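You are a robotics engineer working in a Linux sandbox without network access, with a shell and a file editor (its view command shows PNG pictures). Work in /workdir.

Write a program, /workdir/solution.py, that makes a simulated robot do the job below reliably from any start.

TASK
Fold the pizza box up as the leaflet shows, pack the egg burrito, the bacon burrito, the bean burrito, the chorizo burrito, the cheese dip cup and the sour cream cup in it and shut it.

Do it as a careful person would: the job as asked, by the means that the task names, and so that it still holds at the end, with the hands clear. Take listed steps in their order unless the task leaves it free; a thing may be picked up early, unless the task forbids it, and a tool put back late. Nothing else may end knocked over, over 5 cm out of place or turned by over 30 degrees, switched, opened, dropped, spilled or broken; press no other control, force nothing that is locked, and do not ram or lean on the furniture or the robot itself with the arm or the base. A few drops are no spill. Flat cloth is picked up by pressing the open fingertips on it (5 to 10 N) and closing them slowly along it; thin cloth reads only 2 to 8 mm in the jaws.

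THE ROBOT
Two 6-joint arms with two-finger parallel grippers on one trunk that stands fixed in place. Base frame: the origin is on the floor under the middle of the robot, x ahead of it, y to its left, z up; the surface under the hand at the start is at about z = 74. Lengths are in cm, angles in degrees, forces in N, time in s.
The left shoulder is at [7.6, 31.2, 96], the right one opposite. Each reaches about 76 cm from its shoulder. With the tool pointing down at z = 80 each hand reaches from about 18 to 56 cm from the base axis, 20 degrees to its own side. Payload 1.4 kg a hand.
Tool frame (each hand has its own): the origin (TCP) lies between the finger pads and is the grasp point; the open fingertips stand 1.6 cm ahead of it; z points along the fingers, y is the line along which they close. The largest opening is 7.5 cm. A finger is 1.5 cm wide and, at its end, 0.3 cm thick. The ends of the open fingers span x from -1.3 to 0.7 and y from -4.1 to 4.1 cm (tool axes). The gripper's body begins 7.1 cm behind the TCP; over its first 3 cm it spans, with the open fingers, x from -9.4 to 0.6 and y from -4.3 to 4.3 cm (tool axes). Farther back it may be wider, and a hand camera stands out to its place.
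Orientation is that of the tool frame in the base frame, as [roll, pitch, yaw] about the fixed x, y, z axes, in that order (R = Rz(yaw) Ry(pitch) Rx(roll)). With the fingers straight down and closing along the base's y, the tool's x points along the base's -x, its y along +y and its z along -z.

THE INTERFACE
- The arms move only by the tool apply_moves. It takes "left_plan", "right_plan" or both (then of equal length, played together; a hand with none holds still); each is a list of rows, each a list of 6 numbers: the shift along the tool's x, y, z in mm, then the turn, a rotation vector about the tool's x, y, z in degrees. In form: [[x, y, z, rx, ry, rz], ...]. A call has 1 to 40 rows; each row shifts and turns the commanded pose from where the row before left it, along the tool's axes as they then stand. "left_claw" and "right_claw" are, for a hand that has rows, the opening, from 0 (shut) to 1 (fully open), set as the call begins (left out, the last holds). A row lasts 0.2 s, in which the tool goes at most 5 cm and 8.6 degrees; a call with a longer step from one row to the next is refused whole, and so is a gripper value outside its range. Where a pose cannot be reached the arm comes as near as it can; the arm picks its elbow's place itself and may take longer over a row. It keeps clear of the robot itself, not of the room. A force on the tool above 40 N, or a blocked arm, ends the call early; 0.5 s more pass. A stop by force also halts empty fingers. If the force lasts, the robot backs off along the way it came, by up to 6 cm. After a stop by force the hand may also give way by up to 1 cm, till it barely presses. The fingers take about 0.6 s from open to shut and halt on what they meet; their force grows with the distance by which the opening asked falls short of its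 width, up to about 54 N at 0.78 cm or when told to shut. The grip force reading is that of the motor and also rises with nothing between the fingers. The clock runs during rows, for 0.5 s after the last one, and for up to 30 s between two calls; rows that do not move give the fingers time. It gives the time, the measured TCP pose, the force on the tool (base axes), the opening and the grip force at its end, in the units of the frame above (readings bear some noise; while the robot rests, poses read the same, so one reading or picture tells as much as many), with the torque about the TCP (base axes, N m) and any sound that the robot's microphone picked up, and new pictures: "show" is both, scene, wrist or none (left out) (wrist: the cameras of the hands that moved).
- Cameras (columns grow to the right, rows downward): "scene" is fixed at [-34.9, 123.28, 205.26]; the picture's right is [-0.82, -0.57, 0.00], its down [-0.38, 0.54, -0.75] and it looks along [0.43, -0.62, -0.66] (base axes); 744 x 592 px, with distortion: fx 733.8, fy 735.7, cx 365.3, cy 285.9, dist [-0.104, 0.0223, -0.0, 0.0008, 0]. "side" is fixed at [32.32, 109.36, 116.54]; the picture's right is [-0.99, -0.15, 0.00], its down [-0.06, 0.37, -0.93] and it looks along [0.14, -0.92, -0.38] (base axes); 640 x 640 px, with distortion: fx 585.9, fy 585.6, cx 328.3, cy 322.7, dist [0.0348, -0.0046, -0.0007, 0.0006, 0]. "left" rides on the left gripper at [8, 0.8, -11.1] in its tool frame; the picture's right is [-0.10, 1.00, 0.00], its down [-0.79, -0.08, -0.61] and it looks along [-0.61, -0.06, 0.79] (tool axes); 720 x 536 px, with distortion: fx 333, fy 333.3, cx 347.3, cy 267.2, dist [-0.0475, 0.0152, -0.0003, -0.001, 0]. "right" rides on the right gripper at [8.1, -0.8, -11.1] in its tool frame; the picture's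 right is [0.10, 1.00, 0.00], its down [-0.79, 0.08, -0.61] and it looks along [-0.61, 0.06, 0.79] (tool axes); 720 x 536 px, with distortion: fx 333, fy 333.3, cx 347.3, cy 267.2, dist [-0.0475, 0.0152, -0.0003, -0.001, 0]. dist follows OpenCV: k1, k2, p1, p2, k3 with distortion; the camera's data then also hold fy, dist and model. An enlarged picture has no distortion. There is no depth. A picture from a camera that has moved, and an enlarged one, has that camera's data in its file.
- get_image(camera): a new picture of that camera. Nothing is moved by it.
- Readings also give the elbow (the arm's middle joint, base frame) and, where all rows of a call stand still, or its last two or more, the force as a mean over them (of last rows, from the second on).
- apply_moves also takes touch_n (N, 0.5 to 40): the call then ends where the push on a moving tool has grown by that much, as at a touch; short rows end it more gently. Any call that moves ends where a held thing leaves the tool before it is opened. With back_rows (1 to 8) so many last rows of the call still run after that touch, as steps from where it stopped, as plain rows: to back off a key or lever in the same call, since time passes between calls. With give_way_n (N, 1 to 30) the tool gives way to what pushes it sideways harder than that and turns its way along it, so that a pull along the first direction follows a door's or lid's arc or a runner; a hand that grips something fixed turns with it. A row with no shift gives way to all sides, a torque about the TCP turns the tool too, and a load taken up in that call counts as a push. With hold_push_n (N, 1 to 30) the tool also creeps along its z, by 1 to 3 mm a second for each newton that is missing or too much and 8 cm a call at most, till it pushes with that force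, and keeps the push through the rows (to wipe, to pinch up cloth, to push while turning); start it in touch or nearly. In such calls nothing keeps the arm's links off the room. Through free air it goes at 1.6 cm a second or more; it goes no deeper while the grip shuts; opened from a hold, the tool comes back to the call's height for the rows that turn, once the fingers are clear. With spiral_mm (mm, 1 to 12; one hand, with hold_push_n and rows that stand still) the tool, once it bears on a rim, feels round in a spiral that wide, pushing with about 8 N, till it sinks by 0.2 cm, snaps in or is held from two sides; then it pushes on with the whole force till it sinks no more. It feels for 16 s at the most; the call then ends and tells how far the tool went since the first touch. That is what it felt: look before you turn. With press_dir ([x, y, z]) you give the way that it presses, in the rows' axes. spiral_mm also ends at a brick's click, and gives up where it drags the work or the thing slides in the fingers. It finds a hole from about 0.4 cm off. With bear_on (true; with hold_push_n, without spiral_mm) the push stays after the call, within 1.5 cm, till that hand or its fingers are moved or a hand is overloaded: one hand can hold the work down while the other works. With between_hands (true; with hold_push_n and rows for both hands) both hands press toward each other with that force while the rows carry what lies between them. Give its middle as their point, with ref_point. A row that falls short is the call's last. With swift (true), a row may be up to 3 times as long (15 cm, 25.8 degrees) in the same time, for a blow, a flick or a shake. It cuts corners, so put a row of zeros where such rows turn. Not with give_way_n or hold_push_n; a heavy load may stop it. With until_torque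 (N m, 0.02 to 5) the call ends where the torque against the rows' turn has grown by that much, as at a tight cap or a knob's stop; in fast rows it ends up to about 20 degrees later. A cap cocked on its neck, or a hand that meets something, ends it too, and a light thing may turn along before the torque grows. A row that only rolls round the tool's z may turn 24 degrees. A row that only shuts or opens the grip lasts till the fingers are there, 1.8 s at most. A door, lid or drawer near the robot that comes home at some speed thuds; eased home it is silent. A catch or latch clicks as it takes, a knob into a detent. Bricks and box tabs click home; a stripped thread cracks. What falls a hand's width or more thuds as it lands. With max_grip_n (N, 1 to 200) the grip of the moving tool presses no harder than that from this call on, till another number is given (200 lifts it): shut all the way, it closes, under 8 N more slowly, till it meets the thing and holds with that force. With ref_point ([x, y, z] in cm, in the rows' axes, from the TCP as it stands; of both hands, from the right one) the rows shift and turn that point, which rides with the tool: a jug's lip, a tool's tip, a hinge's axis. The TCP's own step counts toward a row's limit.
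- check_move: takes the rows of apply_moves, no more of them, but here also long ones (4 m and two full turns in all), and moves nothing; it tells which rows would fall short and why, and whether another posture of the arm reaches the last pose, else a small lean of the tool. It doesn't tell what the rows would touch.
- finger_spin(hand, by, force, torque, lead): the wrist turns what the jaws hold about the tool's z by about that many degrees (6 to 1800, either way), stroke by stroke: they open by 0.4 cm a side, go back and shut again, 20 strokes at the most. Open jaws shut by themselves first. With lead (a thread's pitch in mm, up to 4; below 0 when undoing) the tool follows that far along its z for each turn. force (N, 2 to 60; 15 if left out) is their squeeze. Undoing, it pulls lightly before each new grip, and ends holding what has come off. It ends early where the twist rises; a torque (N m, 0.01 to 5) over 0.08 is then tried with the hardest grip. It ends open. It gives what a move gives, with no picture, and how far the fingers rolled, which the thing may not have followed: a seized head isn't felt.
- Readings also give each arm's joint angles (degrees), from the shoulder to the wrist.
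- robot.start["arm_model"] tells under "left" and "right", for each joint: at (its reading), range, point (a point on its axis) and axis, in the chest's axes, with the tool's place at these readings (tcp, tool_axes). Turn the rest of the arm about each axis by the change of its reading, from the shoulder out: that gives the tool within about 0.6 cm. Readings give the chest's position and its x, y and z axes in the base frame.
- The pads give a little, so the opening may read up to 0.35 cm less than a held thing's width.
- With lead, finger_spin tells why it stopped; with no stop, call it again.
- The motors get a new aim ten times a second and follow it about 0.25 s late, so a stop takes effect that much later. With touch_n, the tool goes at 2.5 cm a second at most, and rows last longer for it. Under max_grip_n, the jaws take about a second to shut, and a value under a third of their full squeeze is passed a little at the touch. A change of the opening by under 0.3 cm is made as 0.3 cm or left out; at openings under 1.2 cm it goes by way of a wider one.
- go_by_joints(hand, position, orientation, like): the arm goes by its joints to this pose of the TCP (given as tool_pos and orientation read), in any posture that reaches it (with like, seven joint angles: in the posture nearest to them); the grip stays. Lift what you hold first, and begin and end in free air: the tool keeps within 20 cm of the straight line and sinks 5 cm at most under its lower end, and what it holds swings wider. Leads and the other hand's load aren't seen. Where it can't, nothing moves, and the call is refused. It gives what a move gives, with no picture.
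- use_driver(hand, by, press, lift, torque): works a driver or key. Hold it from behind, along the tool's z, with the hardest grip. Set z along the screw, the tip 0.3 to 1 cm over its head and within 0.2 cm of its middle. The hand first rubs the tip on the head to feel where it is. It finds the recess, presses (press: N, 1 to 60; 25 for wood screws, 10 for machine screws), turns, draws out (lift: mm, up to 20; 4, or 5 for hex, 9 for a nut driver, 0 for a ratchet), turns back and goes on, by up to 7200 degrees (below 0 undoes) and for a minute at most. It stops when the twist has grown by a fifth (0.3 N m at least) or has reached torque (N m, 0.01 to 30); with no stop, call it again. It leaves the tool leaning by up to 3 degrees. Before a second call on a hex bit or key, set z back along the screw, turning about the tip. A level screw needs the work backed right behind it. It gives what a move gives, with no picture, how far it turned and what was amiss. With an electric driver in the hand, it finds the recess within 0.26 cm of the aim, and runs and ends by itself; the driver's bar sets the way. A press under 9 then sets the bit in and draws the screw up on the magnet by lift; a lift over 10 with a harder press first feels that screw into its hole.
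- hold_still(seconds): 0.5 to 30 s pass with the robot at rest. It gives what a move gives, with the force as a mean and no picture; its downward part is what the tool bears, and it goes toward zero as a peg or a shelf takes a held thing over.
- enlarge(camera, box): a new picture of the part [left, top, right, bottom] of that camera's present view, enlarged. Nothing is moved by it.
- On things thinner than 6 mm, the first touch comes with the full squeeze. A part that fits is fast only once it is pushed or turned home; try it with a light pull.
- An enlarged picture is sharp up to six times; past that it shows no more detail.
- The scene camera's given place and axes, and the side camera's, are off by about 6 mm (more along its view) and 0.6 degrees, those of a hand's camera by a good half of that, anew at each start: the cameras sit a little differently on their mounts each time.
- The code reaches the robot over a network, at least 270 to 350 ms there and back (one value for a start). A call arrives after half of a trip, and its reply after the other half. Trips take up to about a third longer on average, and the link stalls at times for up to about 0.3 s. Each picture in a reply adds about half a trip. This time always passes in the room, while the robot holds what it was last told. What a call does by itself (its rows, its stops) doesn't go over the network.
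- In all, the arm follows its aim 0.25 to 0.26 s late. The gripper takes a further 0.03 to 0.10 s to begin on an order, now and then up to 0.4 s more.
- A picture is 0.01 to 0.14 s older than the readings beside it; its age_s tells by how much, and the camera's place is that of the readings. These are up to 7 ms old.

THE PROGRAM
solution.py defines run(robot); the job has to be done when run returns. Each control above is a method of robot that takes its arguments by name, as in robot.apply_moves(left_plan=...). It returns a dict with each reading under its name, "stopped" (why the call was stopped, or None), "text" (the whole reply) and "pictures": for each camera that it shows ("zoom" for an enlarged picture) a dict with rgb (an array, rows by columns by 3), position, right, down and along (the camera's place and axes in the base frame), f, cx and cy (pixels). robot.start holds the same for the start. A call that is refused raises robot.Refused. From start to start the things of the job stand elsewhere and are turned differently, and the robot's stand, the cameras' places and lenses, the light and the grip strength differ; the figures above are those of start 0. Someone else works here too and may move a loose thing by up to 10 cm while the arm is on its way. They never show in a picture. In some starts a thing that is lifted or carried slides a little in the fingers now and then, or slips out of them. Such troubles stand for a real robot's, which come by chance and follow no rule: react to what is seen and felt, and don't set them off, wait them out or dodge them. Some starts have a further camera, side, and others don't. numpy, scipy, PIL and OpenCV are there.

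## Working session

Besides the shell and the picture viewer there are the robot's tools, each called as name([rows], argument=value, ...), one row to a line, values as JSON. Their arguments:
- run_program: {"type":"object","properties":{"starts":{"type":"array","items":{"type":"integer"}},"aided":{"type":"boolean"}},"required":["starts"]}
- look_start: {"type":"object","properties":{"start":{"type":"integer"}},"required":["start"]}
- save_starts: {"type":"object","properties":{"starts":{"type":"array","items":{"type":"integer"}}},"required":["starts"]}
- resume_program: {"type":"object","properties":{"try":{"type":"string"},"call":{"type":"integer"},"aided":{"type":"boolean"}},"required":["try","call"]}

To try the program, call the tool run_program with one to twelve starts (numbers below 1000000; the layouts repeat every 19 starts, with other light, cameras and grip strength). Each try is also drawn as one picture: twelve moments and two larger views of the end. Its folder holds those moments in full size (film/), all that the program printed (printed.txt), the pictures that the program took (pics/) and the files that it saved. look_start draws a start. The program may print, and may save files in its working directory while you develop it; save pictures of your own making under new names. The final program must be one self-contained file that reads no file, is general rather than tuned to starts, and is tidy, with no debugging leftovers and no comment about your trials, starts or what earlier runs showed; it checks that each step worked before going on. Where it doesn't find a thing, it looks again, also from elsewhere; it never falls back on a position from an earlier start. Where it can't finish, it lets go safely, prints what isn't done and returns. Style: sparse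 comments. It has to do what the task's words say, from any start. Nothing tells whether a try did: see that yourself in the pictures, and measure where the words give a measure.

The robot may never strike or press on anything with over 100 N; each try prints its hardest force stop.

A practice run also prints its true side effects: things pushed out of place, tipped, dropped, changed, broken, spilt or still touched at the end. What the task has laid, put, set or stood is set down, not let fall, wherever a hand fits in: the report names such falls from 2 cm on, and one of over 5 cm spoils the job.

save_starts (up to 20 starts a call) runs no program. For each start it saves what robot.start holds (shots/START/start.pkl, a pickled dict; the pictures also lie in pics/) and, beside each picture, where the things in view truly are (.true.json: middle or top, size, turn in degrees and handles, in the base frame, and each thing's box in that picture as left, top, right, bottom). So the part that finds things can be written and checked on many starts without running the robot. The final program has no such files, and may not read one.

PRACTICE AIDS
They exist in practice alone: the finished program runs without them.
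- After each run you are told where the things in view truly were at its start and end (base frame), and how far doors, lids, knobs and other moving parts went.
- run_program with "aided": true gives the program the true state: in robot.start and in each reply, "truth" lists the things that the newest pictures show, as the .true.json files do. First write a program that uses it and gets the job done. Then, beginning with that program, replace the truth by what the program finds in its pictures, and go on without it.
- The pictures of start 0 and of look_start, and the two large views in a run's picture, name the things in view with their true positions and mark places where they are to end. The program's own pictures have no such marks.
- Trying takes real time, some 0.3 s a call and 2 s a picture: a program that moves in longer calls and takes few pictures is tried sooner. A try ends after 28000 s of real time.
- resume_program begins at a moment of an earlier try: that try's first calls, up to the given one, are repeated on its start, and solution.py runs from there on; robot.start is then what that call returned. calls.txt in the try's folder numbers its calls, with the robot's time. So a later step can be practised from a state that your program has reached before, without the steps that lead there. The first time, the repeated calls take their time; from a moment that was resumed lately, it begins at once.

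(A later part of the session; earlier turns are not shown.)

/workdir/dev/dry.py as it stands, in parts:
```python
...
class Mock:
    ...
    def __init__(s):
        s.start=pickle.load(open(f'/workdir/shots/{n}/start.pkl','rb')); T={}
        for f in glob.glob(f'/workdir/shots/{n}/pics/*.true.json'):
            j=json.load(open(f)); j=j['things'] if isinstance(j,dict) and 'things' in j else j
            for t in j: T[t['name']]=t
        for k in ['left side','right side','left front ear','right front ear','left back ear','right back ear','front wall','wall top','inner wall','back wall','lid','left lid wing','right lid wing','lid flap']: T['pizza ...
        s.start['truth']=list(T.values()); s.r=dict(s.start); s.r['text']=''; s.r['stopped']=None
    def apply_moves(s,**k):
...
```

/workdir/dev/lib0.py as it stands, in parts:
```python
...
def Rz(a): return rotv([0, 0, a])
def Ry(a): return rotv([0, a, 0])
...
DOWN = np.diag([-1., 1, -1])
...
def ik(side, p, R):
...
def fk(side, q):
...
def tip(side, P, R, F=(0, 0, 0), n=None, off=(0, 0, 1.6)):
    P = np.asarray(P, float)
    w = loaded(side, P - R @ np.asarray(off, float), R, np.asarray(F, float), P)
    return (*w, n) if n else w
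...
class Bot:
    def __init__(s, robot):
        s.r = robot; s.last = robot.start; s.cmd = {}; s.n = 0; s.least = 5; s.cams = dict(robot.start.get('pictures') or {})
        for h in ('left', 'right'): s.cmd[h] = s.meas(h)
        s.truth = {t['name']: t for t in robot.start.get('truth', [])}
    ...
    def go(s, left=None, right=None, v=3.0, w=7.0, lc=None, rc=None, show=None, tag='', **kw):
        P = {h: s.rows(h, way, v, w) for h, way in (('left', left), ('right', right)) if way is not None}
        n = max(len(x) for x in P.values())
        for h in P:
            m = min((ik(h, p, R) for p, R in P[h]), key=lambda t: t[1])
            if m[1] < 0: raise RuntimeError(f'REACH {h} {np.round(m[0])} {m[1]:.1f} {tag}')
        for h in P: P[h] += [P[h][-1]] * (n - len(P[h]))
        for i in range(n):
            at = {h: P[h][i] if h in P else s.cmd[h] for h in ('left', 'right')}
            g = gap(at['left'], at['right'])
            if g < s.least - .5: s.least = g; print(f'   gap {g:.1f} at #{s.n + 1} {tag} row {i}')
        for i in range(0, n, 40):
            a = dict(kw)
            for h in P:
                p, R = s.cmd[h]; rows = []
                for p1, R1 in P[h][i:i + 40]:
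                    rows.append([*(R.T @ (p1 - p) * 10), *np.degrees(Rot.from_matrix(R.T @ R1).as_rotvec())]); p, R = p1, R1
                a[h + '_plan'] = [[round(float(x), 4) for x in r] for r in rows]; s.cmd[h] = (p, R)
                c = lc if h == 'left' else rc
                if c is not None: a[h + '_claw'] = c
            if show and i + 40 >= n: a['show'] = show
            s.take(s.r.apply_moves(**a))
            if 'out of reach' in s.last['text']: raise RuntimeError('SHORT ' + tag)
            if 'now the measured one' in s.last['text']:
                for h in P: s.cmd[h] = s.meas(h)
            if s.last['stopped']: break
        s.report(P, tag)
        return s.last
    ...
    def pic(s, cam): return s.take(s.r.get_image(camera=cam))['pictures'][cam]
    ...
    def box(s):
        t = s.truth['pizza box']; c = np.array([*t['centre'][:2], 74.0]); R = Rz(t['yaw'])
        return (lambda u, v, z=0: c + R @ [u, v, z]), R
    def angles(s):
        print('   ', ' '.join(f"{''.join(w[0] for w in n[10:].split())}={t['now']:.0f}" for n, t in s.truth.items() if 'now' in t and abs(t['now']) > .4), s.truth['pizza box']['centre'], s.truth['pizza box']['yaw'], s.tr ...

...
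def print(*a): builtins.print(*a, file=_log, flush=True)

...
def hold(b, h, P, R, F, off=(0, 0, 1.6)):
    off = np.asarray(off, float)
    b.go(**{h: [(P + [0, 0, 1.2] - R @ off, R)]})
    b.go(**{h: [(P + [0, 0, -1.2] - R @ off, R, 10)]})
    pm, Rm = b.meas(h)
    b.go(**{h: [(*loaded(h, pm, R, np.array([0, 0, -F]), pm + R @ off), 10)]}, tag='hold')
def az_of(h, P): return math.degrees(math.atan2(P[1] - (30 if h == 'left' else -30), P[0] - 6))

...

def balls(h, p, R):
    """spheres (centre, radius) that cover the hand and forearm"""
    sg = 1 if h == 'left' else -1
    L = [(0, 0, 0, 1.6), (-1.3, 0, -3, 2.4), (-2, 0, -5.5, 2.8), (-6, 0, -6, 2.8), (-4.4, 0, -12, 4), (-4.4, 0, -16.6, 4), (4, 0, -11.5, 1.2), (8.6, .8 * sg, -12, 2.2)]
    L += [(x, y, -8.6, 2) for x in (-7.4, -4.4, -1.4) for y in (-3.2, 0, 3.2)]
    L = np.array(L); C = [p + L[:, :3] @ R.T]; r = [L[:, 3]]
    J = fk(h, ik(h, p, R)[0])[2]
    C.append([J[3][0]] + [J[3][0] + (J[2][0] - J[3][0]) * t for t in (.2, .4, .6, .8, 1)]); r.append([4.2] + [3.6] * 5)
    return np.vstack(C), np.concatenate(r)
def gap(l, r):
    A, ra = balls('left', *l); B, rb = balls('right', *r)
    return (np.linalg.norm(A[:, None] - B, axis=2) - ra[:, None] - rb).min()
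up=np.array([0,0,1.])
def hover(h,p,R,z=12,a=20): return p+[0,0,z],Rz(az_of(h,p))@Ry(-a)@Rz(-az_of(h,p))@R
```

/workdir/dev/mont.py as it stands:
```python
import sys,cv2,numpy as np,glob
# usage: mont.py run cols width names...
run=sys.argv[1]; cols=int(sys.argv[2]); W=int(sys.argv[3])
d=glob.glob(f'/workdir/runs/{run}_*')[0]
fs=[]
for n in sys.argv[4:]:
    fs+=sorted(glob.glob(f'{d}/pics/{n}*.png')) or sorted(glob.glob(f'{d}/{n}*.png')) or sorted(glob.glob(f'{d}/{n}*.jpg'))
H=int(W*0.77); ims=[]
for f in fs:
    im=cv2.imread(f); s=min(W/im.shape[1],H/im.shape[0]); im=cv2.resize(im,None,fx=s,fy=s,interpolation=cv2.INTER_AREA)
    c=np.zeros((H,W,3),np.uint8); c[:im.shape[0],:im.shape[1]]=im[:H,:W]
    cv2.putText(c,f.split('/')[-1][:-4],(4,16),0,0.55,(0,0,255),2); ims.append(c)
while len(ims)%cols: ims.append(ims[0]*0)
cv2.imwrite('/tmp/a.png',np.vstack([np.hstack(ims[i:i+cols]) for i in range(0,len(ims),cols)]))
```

resume_program(try="013_start0", call=30, aided=true)

```text
start 0: the program crashed; ended at 90 s after 8 calls; force stops 0; side effects: none; picture: runs/023_start0/film.png
truly, at the start (base frame, cm): pizza box middle [45.6, 11.3, 74.1], turned 0.0 degrees; egg burrito middle [49.9, -29.0, 75.8], turned -33.0 degrees; pizza box inside top [45.6, 11.4, 74.3], turned 0.0 degrees; bacon burrito middle [32.6, -22.5, 75.8], turned 73.0 degrees; bean burrito middle [68.9, -12.2, 75.8], turned -152.0 degrees; chorizo burrito middle [71.0, -28.6, 75.8], turned 102.0 degrees; cheese dip cup middle [69.0, 49.9, 75.7], turned 141.0 degrees; sour cream cup middle [44.1, 62.6, 75.7], turned -166.0 degrees; pizza box left lid wing middle [33.6, 37.9, 74.1], turned to 0.0 degrees (shut 90.0, open 0.0); pizza box lid flap middle [45.4, 50.1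, 74.1], turned to 0.0 degrees (shut 90.0, open 0.0); pizza box lid middle [45.5, 37.6, 74.1], turned to 0.0 degrees (shut 90.0, open 0.0); pizza box left back ear middle [32.6, 24.5, 74.1], turned to 0.0 degrees (shut 90.0, open 0.0); pizza box back wall middle [45.5, 24.7, 74.1], turned to -0.0 degrees (shut 90.0, open 0.0); pizza box right lid wing middle [57.4, 38.0, 74.1], turned to 0.0 degrees (shut 90.0, open 0.0)
truly, at the end (base frame, cm): pizza box middle [42.2, 2.4, 74.1], turned 16.0 degrees; egg burrito middle [49.9, -29.0, 75.8], turned -33.0 degrees; pizza box inside top [42.2, 2.5, 74.3], turned 16.0 degrees; bacon burrito middle [32.5, -22.8, 75.8], turned 74.0 degrees; bean burrito middle [68.9, -12.2, 75.8], turned -152.0 degrees; chorizo burrito middle [71.0, -28.6, 75.8], turned 102.0 degrees; cheese dip cup middle [69.0, 49.9, 75.7], turned 141.0 degrees; sour cream cup middle [44.1, 62.6, 75.7], turned -166.0 degrees; pizza box left side middle [30.1, -1.1, 75.3], turned to 24.5 degrees (shut 90.0, open 0.0); pizza box left back ear middle [26.5, 11.7, 75.3], turned to 0.1 degrees (shut 90.0, open 0.0); pizza box left front ear middle [33.7, -13.8, 75.3], turned to 0.5 degrees (shut 90.0, open 0.0); pizza box back wall middle [38.6, 15.3, 74.2], turned to 0.0 degrees (shut 90.0, open 0.0); pizza box front wall middle [45.9, -10.6, 74.2], turned to 0.0 degrees (shut 90.0, open 0.0); pizza box wall top middle [46.8, -13.5, 74.2], turned to 0.0 degrees (shut 90.0, open 0.0); pizza box inner wall middle [47.6, -16.4, 74.2], turned to 0.0 degrees (shut 90.0, open 0.0); pizza box left lid wing middle [23.5, 24.8, 74.2], turned to 0.1 degrees (shut 90.0, open 0.0)
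truly, parts that move: pizza box left lid wing turns from 90 (shut) to 0 (open) degrees: 0 at the start, 0 to 0.1 on the way, 0.1 at the end; pizza box lid flap turns from 90 (shut) to 0 (open) degrees: 0 at the start, 0 to 0 on the way, 0 at the end; pizza box lid turns from 90 (shut) to 0 (open) degrees: 0 at the start, 0 to 0 on the way, -0 at the end; pizza box left back ear turns from 90 (shut) to 0 (open) degrees: 0 at the start, 0 to 0.1 on the way, 0.1 at the end; pizza box back wall turns from 90 (shut) to 0 (open) degrees: -0 at the start, -0 to -0 on the way, 0 at the end; pizza box right lid wing turns from 90 (shut) to 0 (open) degrees: 0 at the start, 0 to 0 on the way, 0 at the end; pizza box left side turns from 90 (shut) to 0 (open) degrees: 25.2 at the start, 24.5 to 25.2 on the way, 24.5 at the end; pizza box left front ear turns from 90 (shut) to 0 (open) degrees: 0 at the start, 0 to 0.5 on the way, 0.5 at the end
Traceback (most recent call last):
  File "solution.py", line 13, in run
    b.go(right=[hover('right',W(6,0,0),Rr,6,0)],rc=0); hold(b,'right',W(6,0,.3),Rr,28)
    ~~~~^^^^^^^^^^^^^^^^^^^^^^^^^^^^^^^^^^^^^^^^^^^^^
  File "/workdir/dev/lib0.py", line 88, in go
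    if m[1] < 0: raise RuntimeError(f'REACH {h} {np.round(m[0])} {m[1]:.1f} {tag}')
                 ^^^^^^^^^^^^^^^^^^^^^^^^^^^^^^^^^^^^^^^^^^^^^^^^^^^^^^^^^^^^^^^^^^
RuntimeError: REACH right [ 39.  81.  14.  80.  77. -66.] -2.0
```

```bash
cd /workdir; cut -c1-150 runs/023_start0/log.txt; python dev/mont.py 023 4 400 '0[4-9]*left'
```

```text
#2  l t=74.0 p=[47.86 20.55 85.22] err=[-0.1 -0.   0.9] rot=[ 0. -1. -1.] F=[ 0.3 -0.2 -4.6  0. ] Fr=-0.9 w=0.0 g=40.8
#3  l t=75.5 p=[48.35 20.6  78.47] err=[ 0.5 -0.3  1.4] rot=[ 0. -2. -0.] F=[ 0.7 -0.1 -5.9  0. ] Fr=2.2 w=0.0 g=41.2
#4  l t=78.3 p=[48.45 20.67 76.13] err=[ 0.6 -0.2  1.5] rot=[ 0. -1. -0.] F=[ 1.  -0.3 -6.1  0. ] Fr=0.8 w=0.0 g=41.7
#5 hold l t=81.2 p=[48.4  20.64 76.02] err=[ 1.8 -0.4  2. ] rot=[-0. -4. -0.] F=[-0.4  0.  -7.8  0. ] Fr=1.5 w=0.0 g=41.9
#6  l t=85.2 p=[38.27  7.97 76.03] err=[2.4 0.5 1.8] rot=[ 1. -5.  0.] F=[-1.8 -2.9 -8.3 -0. ] Fr=4.0 w=0.0 g=41.6
#7  l t=87.7 p=[38.27  8.25 87.95] err=[ 0.   0.3 -0.1] rot=[ 1.  0. -0.] F=[-0.1 -0.6  0.4 -0. ] Fr=-2.3 w=0.0 g=41.5
    ls=24 [42.2, 2.4, 74.1] 16.0 0
#8  l t=89.9 p=[26.07 -2.43 85.05] err=[ 0.2 -0.1  1. ] rot=[-1. -1. -0.] F=[ 0.4 -1.1 -5.2 -0. ] Fr=1.4 w=0.0 g=41.6
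```

```bash
cd /workdir; cat > solution.py <<'E'
import sys; sys.path.insert(0,'/workdir/dev')
from lib0 import *
def run(robot):
    b=Bot(robot); b.pic('left'); W,B=b.box()
    Rr=B@Ry(-5)@Rz(90)@DOWN@Ry(-20); Rl=B@Rz(-90)@DOWN@Ry(-14)
    b.go(right=[hover('right',W(5,-3,0),Rr,7,10)],rc=0); hold(b,'right',W(5,-3,.3),Rr,28)
    b.go(left=[tip('left',W(-16.5,-3,.4),Rl)],show='wrist'); b.angles(); W,B=b.box()
    u=B[:,0]
    for a,F in ((27,3),(32,5),(40,6),(50,7),(60,7),(70,8),(80,8),(90,8)):
        c,s=np.cos(np.radians(a)),np.sin(np.radians(a))
        b.go(left=[tip('left',W(-10.7-5.55*c,-3,5.55*s-1.5),Rl,u*F+2*up,n=4)],show='wrist',tag=f'a{a}'); b.angles()
    b.go(left=[tip('left',W(-17,-3,3),Rl,n=8)],show='wrist'); b.angles()
E
tail -2 runs/023_start0/calls.txt
```

```text
37 87.7 s apply_moves
38 89.9 s apply_moves
```

resume_program(try="023_start0", call=38, aided=true)

```text
start 0: the program crashed; ended at 100 s after 5 calls; force stops 0; side effects: none; picture: runs/024_start0/film.png
truly, at the start (base frame, cm): pizza box middle [45.6, 11.3, 74.1], turned 0.0 degrees; egg burrito middle [49.9, -29.0, 75.8], turned -33.0 degrees; pizza box inside top [45.6, 11.4, 74.3], turned 0.0 degrees; bacon burrito middle [32.6, -22.5, 75.8], turned 73.0 degrees; bean burrito middle [68.9, -12.2, 75.8], turned -152.0 degrees; chorizo burrito middle [71.0, -28.6, 75.8], turned 102.0 degrees; cheese dip cup middle [69.0, 49.9, 75.7], turned 141.0 degrees; sour cream cup middle [44.1, 62.6, 75.7], turned -166.0 degrees; pizza box left lid wing middle [33.6, 37.9, 74.1], turned to 0.0 degrees (shut 90.0, open 0.0); pizza box lid flap middle [45.4, 50.1, 74.1], turned to 0.0 degrees (shut 90.0, open 0.0); pizza box lid middle [45.5, 37.6, 74.1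], turned to 0.0 degrees (shut 90.0, open 0.0); pizza box left back ear middle [32.6, 24.5, 74.1], turned to 0.0 degrees (shut 90.0, open 0.0); pizza box back wall middle [45.5, 24.7, 74.1], turned to -0.0 degrees (shut 90.0, open 0.0); pizza box right lid wing middle [57.4, 38.0, 74.1], turned to 0.0 degrees (shut 90.0, open 0.0)
truly, at the end (base frame, cm): pizza box middle [42.2, 2.4, 74.1], turned 16.0 degrees; egg burrito middle [49.9, -29.0, 75.8], turned -33.0 degrees; pizza box inside top [42.2, 2.5, 74.3], turned 16.0 degrees; bacon burrito middle [32.5, -22.8, 75.8], turned 74.0 degrees; bean burrito middle [68.9, -12.2, 75.8], turned -152.0 degrees; chorizo burrito middle [71.0, -28.6, 75.8], turned 102.0 degrees; cheese dip cup middle [69.0, 49.9, 75.7], turned 141.0 degrees; sour cream cup middle [44.1, 62.6, 75.7], turned -166.0 degrees; pizza box right side middle [54.7, 5.9, 74.2], turned to 0.0 degrees (shut 90.0, open 0.0); pizza box left side middle [30.1, -1.1, 75.3], turned to 24.5 degrees (shut 90.0, open 0.0); pizza box front wall middle [45.9, -10.6, 74.2], turned to 0.0 degrees (shut 90.0, open 0.0); pizza box right front ear middle [58.3, -6.9, 74.2], turned to 0.0 degrees (shut 90.0, open 0.0); pizza box wall top middle [46.8, -13.5, 74.2], turned to 0.0 degrees (shut 90.0, open 0.0); pizza box left back ear middle [26.5, 11.7, 75.3], turned to 0.1 degrees (shut 90.0, open 0.0); pizza box left front ear middle [33.7, -13.8, 75.3], turned to 0.5 degrees (shut 90.0, open 0.0); pizza box inner wall middle [47.6, -16.4, 74.2], turned to 0.0 degrees (shut 90.0, open 0.0)
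truly, parts that move: pizza box left lid wing turns from 90 (shut) to 0 (open) degrees: 0 at the start, 0 to 0.1 on the way, 0.1 at the end; pizza box lid flap turns from 90 (shut) to 0 (open) degrees: 0 at the start, 0 to 0 on the way, 0 at the end; pizza box lid turns from 90 (shut) to 0 (open) degrees: 0 at the start, 0 to 0 on the way, -0 at the end; pizza box left back ear turns from 90 (shut) to 0 (open) degrees: 0 at the start, 0 to 0.1 on the way, 0.1 at the end; pizza box back wall turns from 90 (shut) to 0 (open) degrees: -0 at the start, -0 to -0 on the way, 0 at the end; pizza box right lid wing turns from 90 (shut) to 0 (open) degrees: 0 at the start, 0 to 0 on the way, 0 at the end; pizza box left side turns from 90 (shut) to 0 (open) degrees: 25.2 at the start, 24.5 to 25.2 on the way, 24.5 at the end; pizza box left front ear turns from 90 (shut) to 0 (open) degrees: 0 at the start, 0 to 0.5 on the way, 0.5 at the end
Traceback (most recent call last):
  File "solution.py", line 6, in run
    b.go(right=[hover('right',W(5,-3,0),Rr,7,10)],rc=0); hold(b,'right',W(5,-3,.3),Rr,28)
                                                         ~~~~^^^^^^^^^^^^^^^^^^^^^^^^^^^^
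  File "/workdir/dev/lib0.py", line 163, in hold
    b.go(**{h: [(*loaded(h, pm, R, np.array([0, 0, -F]), pm + R @ off), 10)]}, tag='hold')
    ~~~~^^^^^^^^^^^^^^^^^^^^^^^^^^^^^^^^^^^^^^^^^^^^^^^^^^^^^^^^^^^^^^^^^^^^^^^^^^^^^^^^^^
  File "/workdir/dev/lib0.py", line 105, in go
    if 'out of reach' in s.last['text']: raise RuntimeError('SHORT ' + tag)
                                         ^^^^^^^^^^^^^^^^^^^^^^^^^^^^^^^^^^
RuntimeError: SHORT hold
```

```bash
cd /workdir; cut -c1-150 runs/024_start0/log.txt; python dev/mont.py 024 4 400 '0[4-9]*left'
```

```text
#2  r t=95.0 p=[47.96  0.55 81.41] err=[ 0.1 -0.3  0.4] rot=[-0. -0. -1.] F=[ 0.2  1.  -2.  -0. ] Fr=1.0 w=0.0 g=38.0
#3  r t=96.3 p=[47.95  0.66 77.83] err=[0.1 0.3 0.8] rot=[ 1. -1. -0.] F=[-0.3 -0.2 -3.2 -0. ] Fr=1.3 w=0.0 g=38.3
   gap 4.5 at #4  row 0
#4  r t=99.2 p=[48.    0.57 77.73] err=[0.1 0.2 3.1] rot=[ 1. -1. -0.] F=[  2.4   2.4 -10.9  -0. ] Fr=0.7 w=0.0 g=38.5
   gap 4.0 at #5 hold row 2
   gap 3.4 at #5 hold row 5
   gap 2.6 at #5 hold row 7
   gap 1.8 at #5 hold row 9
   TXT ['right hand out of reach, approached as far as the arm can: row 1 (row 1: the arm would meet the other arm; short by 1.2 cm and 2.0 degrees)']
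```

```bash
cd /workdir; cat > solution.py <<'E'
import sys; sys.path.insert(0,'/workdir/dev')
from lib0 import *
def run(robot):
    b=Bot(robot); rng=np.random.default_rng(1); out=[]
    def rnd(h,xr,yr):
        while True:
            p=np.array([rng.uniform(*xr),rng.uniform(*yr),rng.uniform(76,92)])
            R=Rz(a:=rng.uniform(0,360))@Ry(rng.uniform(0,45))@Rz(-a)@Rz(az_of(h,p)+rng.uniform(-115,115))@DOWN
            p0,R0=b.cmd[h]; rv=Rot.from_matrix(R0.T@R).as_rotvec()
            path=[(p0+(p-p0)*t,R0@Rot.from_rotvec(rv*t).as_matrix()) for t in np.linspace(0,1,21)]
            if min(ik(h,*w)[1] for w in path[1:])>2: return path,[[*map(float,R0.T@(p-p0)*10),*map(float,np.degrees(rv))]]
    while len(out)<450:
        L,rl=rnd('left',(25,55),(-18,25)); Rr,rr=rnd('right',(25,55),(-25,18))
        g=gap(L[-1],Rr[-1])
        if not -2<g<9 or min(gap(x,y) for x,y in zip(L[10:-1],Rr[10:-1]))<g-.2: continue
        r=robot.check_move(left_plan=rl,right_plan=rr)
        out.append(('pair',L[0],L[-1],Rr[0],Rr[-1],r['text']))
        if len(out)<5: print(round(g,1),r)
    while len(out)<650:
        h=('left','right')[len(out)%2]; s=1 if h=='left' else -1
        L,rl=rnd(h,(12,27),sorted((-12*s,30*s)))
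        r=robot.check_move(**{h+'_plan':rl})
        out.append((h,L[0],L[-1],r['text']))
    pickle.dump(out,open('probe.pkl','wb'))
E
```

```text
(no output)
```

run_program(starts=[5])

```text
start 5: the program ran to its end; ended at 208 s after 650 calls; force stops 0; side effects: none; picture: runs/025_start5/film.png
truly, at the start (base frame, cm): pizza box middle [36.9, -4.1, 74.1], turned 5.0 degrees; egg burrito middle [29.9, -45.0, 75.8], turned -155.0 degrees; pizza box inside top [36.9, -4.0, 74.3], turned 5.0 degrees; bacon burrito middle [24.2, -33.4, 75.8], turned 7.0 degrees; bean burrito middle [41.0, -36.3, 75.8], turned -84.0 degrees; chorizo burrito middle [52.3, -29.5, 75.8], turned 122.0 degrees; cheese dip cup middle [56.1, 22.3, 75.7], turned 148.0 degrees; sour cream cup middle [54.5, 46.3, 75.7], turned 77.0 degrees; pizza box lid flap middle [33.5, 34.5, 74.1], turned to 0.0 degrees (shut 90.0, open 0.0); pizza box lid middle [34.6, 22.1, 74.1], turned to 0.0 degrees (shut 90.0, open 0.0); pizza box right lid wing middle [46.4, 23.5, 74.1], turned to 0.0 degrees (shut 90.0, open 0.0); pizza box left lid wing middle [22.7, 21.4, 74.1], turned to 0.0 degrees (shut 90.0, open 0.0); peg tin middle [33.0, -94.0, 76.2], turned -90.0 degrees; pizza box back wall middle [35.7, 9.3, 74.1], turned to -0.0 degrees (shut 90.0, open 0.0); pizza box right back ear middle [48.6, 10.2, 74.1], turned to 0.0 degrees (shut 90.0, open 0.0); pizza box inner wall middle [38.7, -23.6, 74.1], turned to -0.0 degrees (shut 90.0, open 0.0)
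truly, at the end (base frame, cm): pizza box middle [36.9, -4.1, 74.1], turned 5.0 degrees; egg burrito middle [29.9, -45.0, 75.8], turned -155.0 degrees; pizza box inside top [36.9, -4.0, 74.3], turned 5.0 degrees; bacon burrito middle [24.2, -33.4, 75.8], turned 7.0 degrees; bean burrito middle [41.0, -36.3, 75.8], turned -84.0 degrees; chorizo burrito middle [52.3, -29.5, 75.8], turned 122.0 degrees; cheese dip cup middle [56.1, 22.3, 75.7], turned 148.0 degrees; sour cream cup middle [54.5, 46.3, 75.7], turned 77.0 degrees; pizza box lid flap middle [33.5, 34.5, 74.1], turned to 0.0 degrees (shut 90.0, open 0.0); pizza box lid middle [34.6, 22.1, 74.1], turned to 0.0 degrees (shut 90.0, open 0.0); pizza box right lid wing middle [46.4, 23.5, 74.1], turned to 0.0 degrees (shut 90.0, open 0.0); pizza box left lid wing middle [22.7, 21.4, 74.1], turned to 0.0 degrees (shut 90.0, open 0.0); peg tin middle [33.0, -94.0, 76.2], turned -90.0 degrees; pizza box back wall middle [35.7, 9.3, 74.1], turned to -0.0 degrees (shut 90.0, open 0.0); pizza box right back ear middle [48.6, 10.2, 74.1], turned to 0.0 degrees (shut 90.0, open 0.0); pizza box inner wall middle [38.7, -23.6, 74.1], turned to -0.0 degrees (shut 90.0, open 0.0)
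truly, parts that move: pizza box lid flap turns from 90 (shut) to 0 (open) degrees: 0 at the start, 0 to 0 on the way, 0 at the end; pizza box lid turns from 90 (shut) to 0 (open) degrees: 0 at the start, 0 to 0 on the way, 0 at the end; pizza box right lid wing turns from 90 (shut) to 0 (open) degrees: 0 at the start, 0 to 0 on the way, 0 at the end; pizza box left lid wing turns from 90 (shut) to 0 (open) degrees: 0 at the start, 0 to 0 on the way, 0 at the end; pizza box back wall turns from 90 (shut) to 0 (open) degrees: -0 at the start, -0 to -0 on the way, -0 at the end; pizza box right back ear turns from 90 (shut) to 0 (open) degrees: 0 at the start, 0 to 0 on the way, 0 at the end; pizza box inner wall turns from 90 (shut) to 0 (open) degrees: -0 at the start, -0 to -0 on the way, -0 at the end
```

```bash
cd /workdir; cut -c1-500 runs/025_start5/log.txt; python - <<'E'
import pickle,collections,re
o=pickle.load(open('/workdir/runs/025_start5/probe.pkl','rb'))
c=collections.Counter((x[0],re.sub(r'[\d.]+','N',x[-1])[:260]) for x in o)
for k,v in c.most_common(12): print(v,k)
E
```

```text
1.5 {'stopped': None, 'text': 'left hand would fall short: row 1 (row 1: the arm would meet the other arm; short by 0.6 cm and 1.0 degrees; another posture of the arm reaches the last pose)', 'left hand would fall short': 'row 1 (row 1: the arm would meet the other arm; short by 0.6 cm and 1.0 degrees; another posture of the arm reaches the last pose)', 'pictures': {}}
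6.8 {'stopped': None, 'text': 'every row is in reach', 'every row is in reach': '', 'pictures': {}}
6.3 {'stopped': None, 'text': 'every row is in reach', 'every row is in reach': '', 'pictures': {}}
4.9 {'stopped': None, 'text': 'every row is in reach', 'every row is in reach': '', 'pictures': {}}
303 ('pair', 'every row is in reach')
91 ('pair', 'left hand would fall short: row N (row N: the arm would meet the other arm; short by N cm and N degrees; another posture of the arm reaches the last pose)\nright hand would fall short: row N (row N: the arm would meet the other arm; short by N cm and N degrees;')
55 ('left', 'every row is in reach')
51 ('right', 'every row is in reach')
36 ('left', "left hand would fall short: row N (row N: the arm would meet the robot's body; short by N cm and N degrees; no clear posture reaches the last pose from here)")
27 ('right', "right hand would fall short: row N (row N: the arm would meet the robot's body; short by N cm and N degrees; no clear posture reaches the last pose from here)")
23 ('pair', 'right hand would fall short: row N (row N: the arm would meet the other arm; short by N cm and N degrees; another posture of the arm reaches the last pose)')
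20 ('pair', 'left hand would fall short: row N (row N: the arm would meet the other arm; short by N cm and N degrees; another posture of the arm reaches the last pose)')
7 ('right', "right hand would fall short: row N (row N: the arm would meet the robot's body; short by N cm and N degrees; no clear posture reaches the last pose from here; it does with the tool turned by [-N, N, -N] degrees about the base axes)")
6 ('right', "right hand would fall short: row N (row N: the arm would meet the robot's body; short by N cm and N degrees; no clear posture reaches the last pose from here; it does with the tool turned by [-N, N, N] degrees about the base axes)")
4 ('left', "left hand would fall short: row N (row N: the arm would meet the robot's body; short by N cm and N degrees; no clear posture reaches the last pose from here; it does with the tool turned by [-N, N, N] degrees about the base axes)")
3 ('pair', "left hand would fall short: row N (row N: the arm would meet the robot's body; short by N cm and N degrees; no clear posture reaches the last pose from here; it does with the tool turned by [-N, N, -N] degrees about the base axes)")
```

```bash
cd /tmp; cat > /workdir/dev/fitc.py <<'E'
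import sys,pickle,re,numpy as np
sys.path.insert(0,'/workdir/dev')
from lib0 import ik,fk,Rot,Rz,Ry
from scipy.optimize import least_squares
np.set_printoptions(precision=1,suppress=True,linewidth=200)
o=pickle.load(open('/workdir/runs/025_start5/probe.pkl','rb'))
def lerp(a,b,t): return a[0]+(b[0]-a[0])*t, a[1]@Rot.from_rotvec(Rot.from_matrix(a[1].T@b[1]).as_rotvec()*t).as_matrix()
def frames(h,p,R):
    sg=1 if h=='left' else -1; q,_=ik(h,p,R); J=fk(h,q)[2]
    Rf=Rz(-sg*q[0])@Ry(q[1]+q[2]-90); Rw=Rf@Ry(q[3]); Ru=Rz(-sg*q[0])@Ry(q[1])
    return [(p,R*[1,sg,1]),(J[3][0],Rw),(J[2][0],Rf),(J[2][0],Ru)]
S=[];Bd=[]
for x in o:
    t=x[-1]; sh=[float(v) for v in re.findall(r'short by ([\d.]+) cm',t)]
    if x[0]=='pair':
        if 'body' in t: continue
        if not sh: S.append((frames('left',*x[2]),frames('right',*x[4]),1)); continue
        fr={h:1-float(m.group(1))/np.linalg.norm(b[0]-a[0]) for h,a,b in(('left',x[1],x[2]),('right',x[3],x[4])) if (m:=re.search(h+r' hand would.*?short by ([\d.]+) cm',t))}
        S.append((frames('left',*x[2]),frames('right',*x[4]),-1))
        S.append((frames('left',*lerp(x[1],x[2],fr.get('left',1))),frames('right',*lerp(x[3],x[4],fr.get('right',1))),0))
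    else:
        if not sh: Bd.append((frames(x[0],*x[2]),1))
        else:
            Bd.append((frames(x[0],*x[2]),-1)); Bd.append((frames(x[0],*lerp(x[1],x[2],1-sh[0]/np.linalg.norm(x[2][0]-x[1][0]))),0))
L=[(0,0,0,0,1.6),(0,-1.3,3.5,-3,2),(0,-1.3,-3.5,-3,2),(0,-4.4,0,-12,4),(0,-4.4,0,-16.6,4),(0,4,0,-11.5,1.2),(0,8.6,.8,-12,2.2)]+[(0,x,y,-8.4,2.2) for x in(-7.4,-1.4) for y in(-3.4,3.4)]
L+=[(1,0,0,0,4.2),(1,4,0,0,3.6)]+[(2,x,0,z,3.8) for x,z in((0,0),(3,6),(9,6),(14,6),(19,6))]+[(3,0,0,z,3.8) for z in(-6,-12,-18)]
L=np.array(L,float); k=L[:,0].astype(int)
def pack(F): return np.array([[f[i][0] for i in k] for f in F]),np.array([[f[i][1] for i in k] for f in F])
A=pack([s[0] for s in S]);B=pack([s[1] for s in S]);y=np.array([s[2] for s in S])
C=pack([s[0] for s in Bd]);yb=np.array([s[1] for s in Bd])
def cen(X,P): return X[0]+np.einsum('nkij,kj->nki',X[1],P[:,:3])
def gaps(v):
    P=v[:-5].reshape(-1,4); fx,z0,z1,tx,tr=v[-5:]
    g=(np.linalg.norm(cen(A,P)[:,:,None]-cen(B,P)[:,None],axis=3)-P[:,3,None]-P[:,3]).reshape(len(y),-1).min(1)
    c=cen(C,P)[:,:13]; d=np.hypot(np.maximum(c[...,0]-fx,0),np.maximum(np.maximum(z0-c[...,2],c[...,2]-z1),0))
    d=np.minimum(d,np.hypot(c[...,0]-tx,c[...,1])-tr)
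    return g,(d-P[:13,3]).min(1)
v0=np.append(L[:,1:].ravel(),[14,84,90,0,8])
def res(v):
    g,gb=gaps(v); f=lambda g,y:np.where(y==0,g-.15,np.minimum(g*y,0))
    return np.concatenate([f(g,y),f(gb,yb),(v-v0)*.25])
r=least_squares(res,v0,loss='soft_l1',f_scale=.4); g,gb=gaps(r.x)
print(np.column_stack([k,r.x[:-5].reshape(-1,4)]).round(1).tolist(),r.x[-5:])
for g,y in((g,y),(gb,yb)): print(np.percentile(g[y==0],[0,5,25,50,75,95,100]),np.sort(g[y==1])[:5],np.sort(g[y==-1])[-5:])
E
time python /workdir/dev/fitc.py
```

```text
[[0.0, 11.4, -1.9, 4.5, -0.1], [0.0, 0.1, 4.2, -0.6, 1.5], [0.0, -0.1, -4.4, -0.9, 1.6], [0.0, -5.0, 0.1, -12.0, 2.0], [0.0, -7.1, -2.7, -14.4, 3.3], [0.0, 2.8, 0.3, -12.0, 0.9], [0.0, 9.6, 0.2, -12.8, 1.7], [0.0, -10.9, -6.0, -7.0, 1.2], [0.0, -9.2, 5.8, -12.3, 1.6], [0.0, 0.1, -6.0, -8.5, 1.2], [0.0, -1.4, 2.2, -9.2, 0.8], [1.0, 3.8, 0.0, 5.2, 3.2], [1.0, 4.0, 1.5, -2.2, 3.5], [2.0, 1.3, 0.1, -0.3, 4.7], [2.0, 3.0, 0.0, 6.0, 3.8], [2.0, 9.1, 0.1, 6.1, 3.6], [2.0, 15.3, 1.3, 3.1, 4.9], [2.0, 20.6, -1.8, 8.8, 4.4], [3.0, 1.5, 0.0, -6.5, 3.6], [3.0, 0.1, 0.1, -11.9, 3.9], [3.0, 0.0, -0.0, -18.0, 3.8]] [15.3 75.7 86.8 -4.1  3.1]
[-2.3 -1.3 -0.2  0.2  0.8  1.8  2.2] [-2.7 -2.5 -2.5 -2.  -1.7] [1.  1.  1.3 1.4 1.9]
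[-1.1 -0.5  0.1  0.1  0.2  1.   4.3] [-0.6 -0.1  0.   0.1  0.1] [0.  0.1 0.1 0.1 0.2]
real	1m40.453s
user	1m25.456s
sys	0m22.744s
```

```bash
cd /tmp; python - <<'E'
s=open('/workdir/dev/fitc.py').read()
a=s.index("L=[(0,0,0,0,1.6)")
open('/workdir/dev/fitc.py','w').write(s[:a]+'''
S=[s for s in S if s[2]]; Bd=[s for s in Bd if s[1]]
def model(v):
    L=[(0,0,y,0,v[0]) for y in(-3.8,3.8)]+[(0,x,y*v[1],-7.8,v[2]) for x in(v[3],-4.4,v[4]) for y in(-1,0,1)]+[(0,-2.5,y,-4,v[5]) for y in(-4,4)]
    L+=[(0,-4.4,0,-12,v[6]),(0,-4.4,0,-16.6,v[7]),(0,4,0,-11.5,v[8]),(0,v[9],.8,v[10],v[11])]
    L+=[(1,0,0,0,v[12]),(1,v[13],0,v[14],v[15])]+[(2,0,0,0,v[16]),(2,3,0,6,v[17])]+[(2,x,0,6,v[18]) for x in(8,12,16,20)]+[(3,0,0,z,v[19]) for z in(-5,-10,-15)]
    return np.array(L,float)
v0=np.array([1.2,4,2.2,-7.6,-1.2,2,4,4,1.2,8.6,-12,2.4,4.2,5,3,3.6,4.5,4,3.6,3.8, 14,84,90])
k=model(v0)[:,0].astype(int)
def pack(F): return np.array([[f[i][0] for i in k] for f in F]),np.array([[f[i][1] for i in k] for f in F])
A=pack([s[0] for s in S]);B=pack([s[1] for s in S]);y=np.array([s[2] for s in S])
C=pack([s[0] for s in Bd]);yb=np.array([s[1] for s in Bd])
def cen(X,P): return X[0]+np.einsum('nkij,kj->nki',X[1],P[:,:3])
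def gaps(v,arg=False):
    P=model(v)[:,1:]; fx,z0,z1=v[-3:]
    g=(np.linalg.norm(cen(A,P)[:,:,None]-cen(B,P)[:,None],axis=3)-P[:,3,None]-P[:,3]).reshape(len(y),-1)
    if arg: return g.argmin(1)
    c=cen(C,P)[:,:19]; d=np.hypot(np.maximum(c[...,0]-fx,0),np.maximum(np.maximum(z0-c[...,2],c[...,2]-z1),0))
    return g.min(1),(d-P[:19,3]).min(1)
def res(v):
    g,gb=gaps(v); f=lambda g,y:np.minimum(g*y-.15,0)
    return np.concatenate([f(g,y),f(gb,yb),(v-v0)*.2])
r=least_squares(res,v0,loss='soft_l1',f_scale=.5,max_nfev=40); g,gb=gaps(r.x); print(r.x.round(1).tolist())
a=gaps(r.x,True)
for i in np.argsort(g*y)[:14]: print(y[i],round(g[i],1),divmod(a[i],len(k)))
for g,y in((g,y),(gb,yb)): print(np.sort(g[y==1])[:8],np.sort(g[y==-1])[-8:])
''')
E
time python /workdir/dev/fitc.py
```

```text
[-0.1, 7.1, 0.1, -10.3, -0.3, -0.0, 3.5, 3.1, 0.8, 11.7, -11.7, 0.0, 4.1, 7.1, 5.0, 4.2, 4.5, 4.0, 5.4, 7.8, 17.2, 83.5, 93.2]
1 -4.5 (np.int64(14), np.int64(18))
1 -3.4 (np.int64(17), np.int64(18))
1 -2.1 (np.int64(16), np.int64(18))
-1 1.5 (np.int64(24), np.int64(18))
-1 1.3 (np.int64(18), np.int64(17))
1 -1.2 (np.int64(18), np.int64(18))
-1 1.2 (np.int64(18), np.int64(3))
-1 1.2 (np.int64(16), np.int64(18))
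1 -1.2 (np.int64(18), np.int64(15))
-1 1.1 (np.int64(0), np.int64(5))
-1 1.1 (np.int64(21), np.int64(18))
-1 1.0 (np.int64(8), np.int64(18))
-1 1.0 (np.int64(18), np.int64(16))
1 -1.0 (np.int64(18), np.int64(2))
[-4.5 -3.4 -2.1 -1.2 -1.2 -1.  -0.9 -0.7] [1.  1.  1.1 1.1 1.2 1.2 1.3 1.5]
[-0.8 -0.7 -0.5 -0.1 -0.1 -0.1 -0.1 -0.1] [0.  0.  0.  0.  0.1 0.3 0.6 0.7]
real	0m15.626s
user	0m14.272s
sys	0m3.295s
```

```bash
cd /workdir; python - <<'E'
import cv2,numpy as np,glob
fs=[f for f in sorted(glob.glob('shots/*/pics/*side.png'))]
print(len(fs))
ims=[cv2.imread(f) for f in (fs[0],fs[3])]
cv2.imwrite('/tmp/a.png',np.hstack([cv2.resize(i,(760,760)) for i in ims]))
E
```

```text
19
```

View /tmp/a.png

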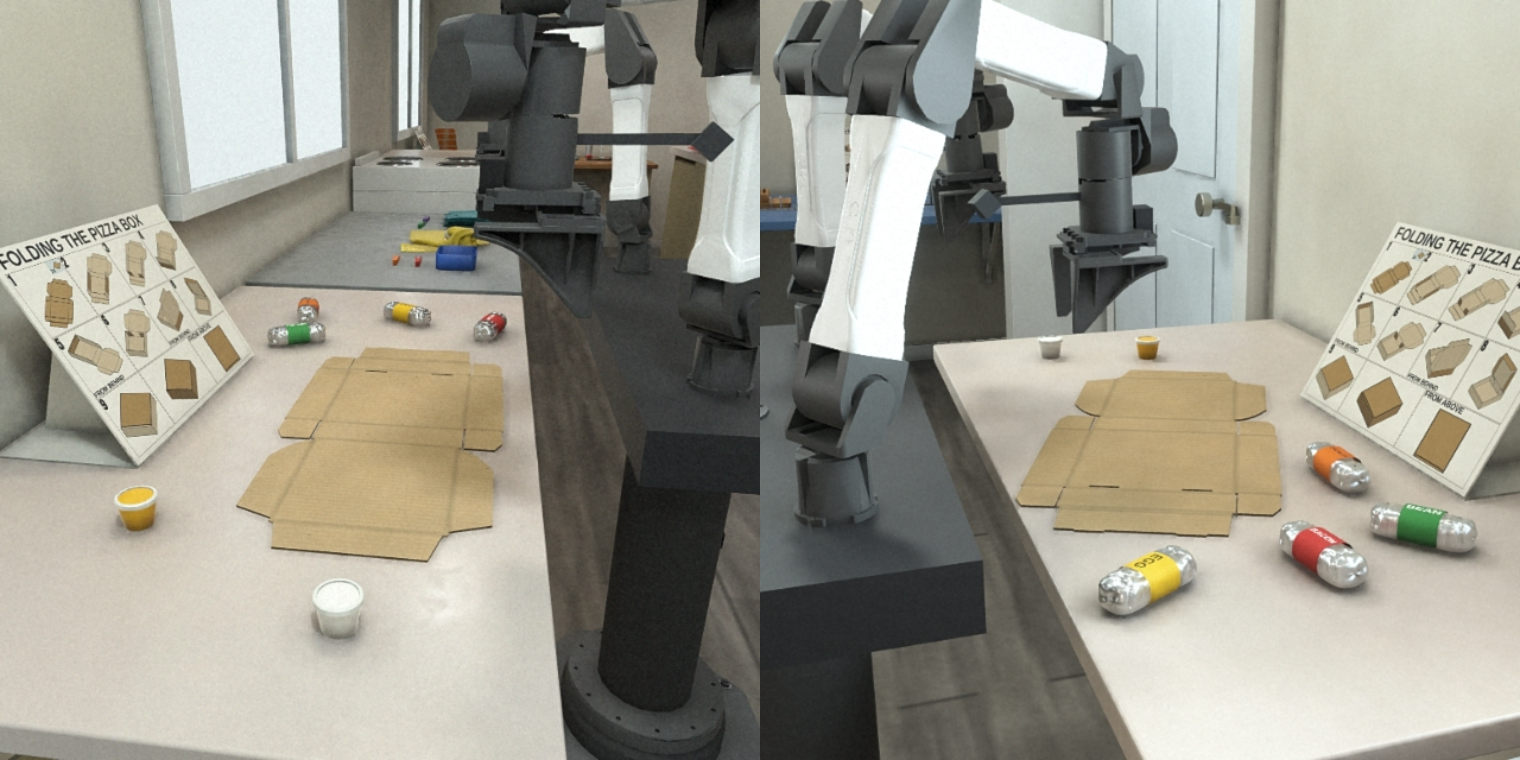

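```bash
cd /workdir; python - <<'E'
s=open('dev/lib0.py').read()
a=s.index("def balls(h, p, R):"); e=s.index("up=np.array([0,0,1.])")
s=s[:a]+'''HAND = np.array([(0, y, 0, .8) for y in (-3.8, 3.8)] + [(x, y, -8, 1.6) for x in (-8.9, -4.4, -1.4) for y in (-5.7, 0, 5.7)] + [(-2, y, -4, 1.5) for y in (-4, 4)]
                + [(-4.4, 0, -12, 3.8), (-4.4, 0, -16.6, 3.6), (4, 0, -11.5, 1.2), (9.2, .8, -12, 2.5)])
def balls(h, p, R):
    sg = 1 if h == 'left' else -1; q = ik(h, p, R)[0]; J = fk(h, q)[2]
    Ru = Rz(-sg * q[0]) @ Ry(q[1]); Rf = Ru @ Ry(q[2] - 90); Rw = Rf @ Ry(q[3])
    parts = [(p, R * [1, sg, 1], HAND), (J[3][0], Rw, np.array([(0, 0, 0, 4.2), (7.2, 0, 4.8, 4.2)])),
             (J[2][0], Rf, np.array([(0, 0, 0, 5.2), (3, 0, 6, 4.6)] + [(x, 0, 6, 4.8) for x in (8, 12, 16, 20)])),
             (J[2][0], Ru, np.array([(0, 0, z, 5) for z in (-5, -10, -15)]))]
    return np.vstack([o + L[:, :3] @ M.T for o, M, L in parts]), np.concatenate([L[:, 3] for o, M, L in parts])
def gap(l, r):
    A, ra = balls('left', *l); B, rb = balls('right', *r)
    return (np.linalg.norm(A[:, None] - B, axis=2) - ra[:, None] - rb).min()
def bar(h, p, R):
    c, r = balls(h, p, R); c, r = c[:19], r[:19]
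    return (np.hypot(np.maximum(c[:, 0] - 16.6, 0), np.maximum(np.maximum(83.5 - c[:, 2], c[:, 2] - 92), 0)) - r).min()
'''+s[e:]
s=s.replace("g = gap(at['left'], at['right'])","g = min(gap(at['left'], at['right']), *(bar(h, *at[h]) for h in P))").replace("s.least = 5","s.least = 3")
open('dev/lib0.py','w').write(s)
E
cat > /tmp/g.py <<'E'
import sys,os,pickle,numpy as np; sys.path.insert(0,'/workdir/dev'); os.chdir('/tmp')
from lib0 import gap,bar
o=pickle.load(open('/workdir/runs/025_start5/probe.pkl','rb'))
for f,k in((lambda x:gap(x[2],x[4]),True),(lambda x:bar(x[0],*x[2]),False)):
  X=[x for x in o if (x[0]=='pair')==k and not(k and 'body' in x[-1])]
  print(np.sort([f(x) for x in X if 'short' in x[-1]])[-8:].round(1),np.percentile([f(x) for x in X if 'short' not in x[-1]],[0,2,5,10]).round(1))
D=pickle.load(open('/workdir/runs/024_start0/data.pkl','rb'));E=pickle.load(open('/workdir/runs/023_start0/data.pkl','rb'))
print(gap(E[-1][1:3],D[2][1:3]))
D=pickle.load(open('/workdir/runs/021_start5/data.pkl','rb')); print(min(gap(D[4][3:5],d[3:5]) for d in D[5:]))
E
python /tmp/g.py
cat > solution.py <<'E'
import sys; sys.path.insert(0,'/workdir/dev')
from lib0 import *
def run(robot):
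    b=Bot(robot); b.pic('left'); W,B=b.box()
    Rr=B@Rz(90)@DOWN@Ry(-14); Rl=B@Ry(-5)@Rz(-90)@DOWN@Ry(-16)
    b.go(left=[hover('left',W(3,0,0),Rl,9,10)],lc=0); hold(b,'left',W(3,0,.3),Rl,28)
    b.go(right=[(W(-17,-15,16),Rr),tip('right',W(-16.5,0,8),Rr),tip('right',W(-16.5,0,.3),Rr)],rc=0,show='wrist'); b.angles(); W,B=b.box()
    u=B[:,0]
    for a,F in ((27,3),(32,5),(40,6),(50,7),(60,7),(70,8),(80,8),(90,8)):
        c,s=np.cos(np.radians(a)),np.sin(np.radians(a))
        b.go(right=[tip('right',W(-10.7-5.55*c,0,5.55*s-1.5),Rr,u*F+2*up,n=4)],show='wrist',tag=f'a{a}'); b.angles()
    b.go(right=[tip('right',W(-17,0,3),Rr,n=8)],show='wrist'); b.angles()
E
python - <<'E'
s=open('/workdir/dev/dry.py').read()
s=s.replace("        s.start['truth']=","        if len(sys.argv)>2: x,y,a=map(float,sys.argv[2:5]); T['pizza box'].update(centre=[x,y,74.1],yaw=a)\n        s.start['truth']=")
open('/workdir/dev/dry.py','w').write(s)
E
python dev/dry.py 0 42.2 2.4 16 2>&1 | tail -2; grep gap /tmp/dry/log.txt
```

```text
[0.4 0.5 0.6 0.6 0.8 1.7 1.9 2.6] [-4.9 -2.5 -1.4 -0.9]
[-1.  -0.8 -0.8 -0.8 -0.3  0.1  0.9  1. ] [-2.5 -2.5 -2.5 -1.7]
1.0310928184165444
-1.3528256680799404
dry ok
   gap 2.3 at #6  row 20
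   gap 0.8 at #6  row 21
   gap 0.3 at #7 a27 row 2
   gap -0.3 at #7 a27 row 3
   gap -0.9 at #8 a32 row 2
   gap -1.4 at #9 a40 row 1
   gap -2.1 at #10 a50 row 1
   gap -2.6 at #11 a60 row 1
   gap -3.2 at #12 a70 row 0
   gap -3.8 at #12 a70 row 2
   gap -4.4 at #13 a80 row 2
```

```bash
cd /workdir; sed -i 's/Rr=B@Rz(90)@DOWN@Ry(-14)/Rr=B@Rz(90)@DOWN@Ry(-34)/; s/W(3,0,/W(4,1,/g' solution.py; python dev/dry.py 0 42.2 2.4 16 2>&1 | tail -2; grep gap /tmp/dry/log.txt
```

```text
dry ok
   gap 2.1 at #6  row 22
   gap 1.4 at #7 a27 row 1
   gap 0.8 at #7 a27 row 2
   gap 0.2 at #9 a40 row 3
   gap -0.3 at #10 a50 row 1
   gap -0.8 at #10 a50 row 3
   gap -1.4 at #11 a60 row 3
   gap -1.9 at #12 a70 row 2
```

resume_program(try="023_start0", call=38, aided=true)

```text
start 0: the program ran to its end; ended at 124 s after 15 calls; force stops 0; side effects: order box is still touched; picture: runs/026_start0/film.png
truly, at the start (base frame, cm): pizza box middle [45.6, 11.3, 74.1], turned 0.0 degrees; egg burrito middle [49.9, -29.0, 75.8], turned -33.0 degrees; pizza box inside top [45.6, 11.4, 74.3], turned 0.0 degrees; bacon burrito middle [32.6, -22.5, 75.8], turned 73.0 degrees; bean burrito middle [68.9, -12.2, 75.8], turned -152.0 degrees; chorizo burrito middle [71.0, -28.6, 75.8], turned 102.0 degrees; cheese dip cup middle [69.0, 49.9, 75.7], turned 141.0 degrees; sour cream cup middle [44.1, 62.6, 75.7], turned -166.0 degrees; pizza box left lid wing middle [33.6, 37.9, 74.1], turned to 0.0 degrees (shut 90.0, open 0.0); pizza box lid flap middle [45.4, 50.1, 74.1], turned to 0.0 degrees (shut 90.0, open 0.0); pizza box lid middle [45.5, 37.6, 74.1], turned to 0.0 degrees (shut 90.0, open 0.0); pizza box left back ear middle [32.6, 24.5,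 74.1], turned to 0.0 degrees (shut 90.0, open 0.0); pizza box back wall middle [45.5, 24.7, 74.1], turned to -0.0 degrees (shut 90.0, open 0.0); pizza box right lid wing middle [57.4, 38.0, 74.1], turned to 0.0 degrees (shut 90.0, open 0.0)
truly, at the end (base frame, cm): pizza box middle [42.3, 2.4, 74.1], turned 16.0 degrees; egg burrito middle [49.9, -29.0, 75.8], turned -33.0 degrees; pizza box inside top [42.2, 2.5, 74.3], turned 16.0 degrees; bacon burrito middle [32.5, -22.8, 75.8], turned 74.0 degrees; bean burrito middle [68.9, -12.2, 75.8], turned -152.0 degrees; chorizo burrito middle [71.0, -28.6, 75.8], turned 102.0 degrees; cheese dip cup middle [69.0, 49.9, 75.7], turned 141.0 degrees; sour cream cup middle [44.1, 62.6, 75.7], turned -166.0 degrees; pizza box left side middle [30.9, -0.8, 76.4], turned to 53.8 degrees (shut 90.0, open 0.0); pizza box right side middle [54.7, 5.9, 74.1], turned to 0.1 degrees (shut 90.0, open 0.0); pizza box back wall middle [38.6, 15.3, 74.1], turned to 0.1 degrees (shut 90.0, open 0.0); pizza box left front ear middle [34.6, -13.6, 76.4], turned to 0.5 degrees (shut 90.0, open 0.0); pizza box right back ear middle [51.1, 18.6, 74.2], turned to 0.1 degrees (shut 90.0, open 0.0); pizza box front wall middle [45.9, -10.5, 74.2], turned to 0.0 degrees (shut 90.0, open 0.0); pizza box left back ear middle [27.3, 11.9, 76.4], turned to 0.1 degrees (shut 90.0, open 0.0); pizza box right front ear middle [58.3, -6.9, 74.2], turned to 0.0 degrees (shut 90.0, open 0.0)
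truly, parts that move: pizza box left lid wing turns from 90 (shut) to 0 (open) degrees: 0 at the start, 0 to 0.1 on the way, 0.1 at the end; pizza box lid flap turns from 90 (shut) to 0 (open) degrees: 0 at the start, 0 to 0 on the way, 0 at the end; pizza box lid turns from 90 (shut) to 0 (open) degrees: 0 at the start, 0 to 0 on the way, 0 at the end; pizza box left back ear turns from 90 (shut) to 0 (open) degrees: 0 at the start, 0 to 0.1 on the way, 0.1 at the end; pizza box back wall turns from 90 (shut) to 0 (open) degrees: -0 at the start, -0 to 0.1 on the way, 0.1 at the end; pizza box right lid wing turns from 90 (shut) to 0 (open) degrees: 0 at the start, 0 to 0 on the way, 0 at the end; pizza box left side turns from 90 (shut) to 0 (open) degrees: 24.5 at the start, 24.5 to 96.6 on the way, 53.8 at the end; pizza box left front ear turns from 90 (shut) to 0 (open) degrees: 0.5 at the start, 0.5 to 0.5 on the way, 0.5 at the end
```

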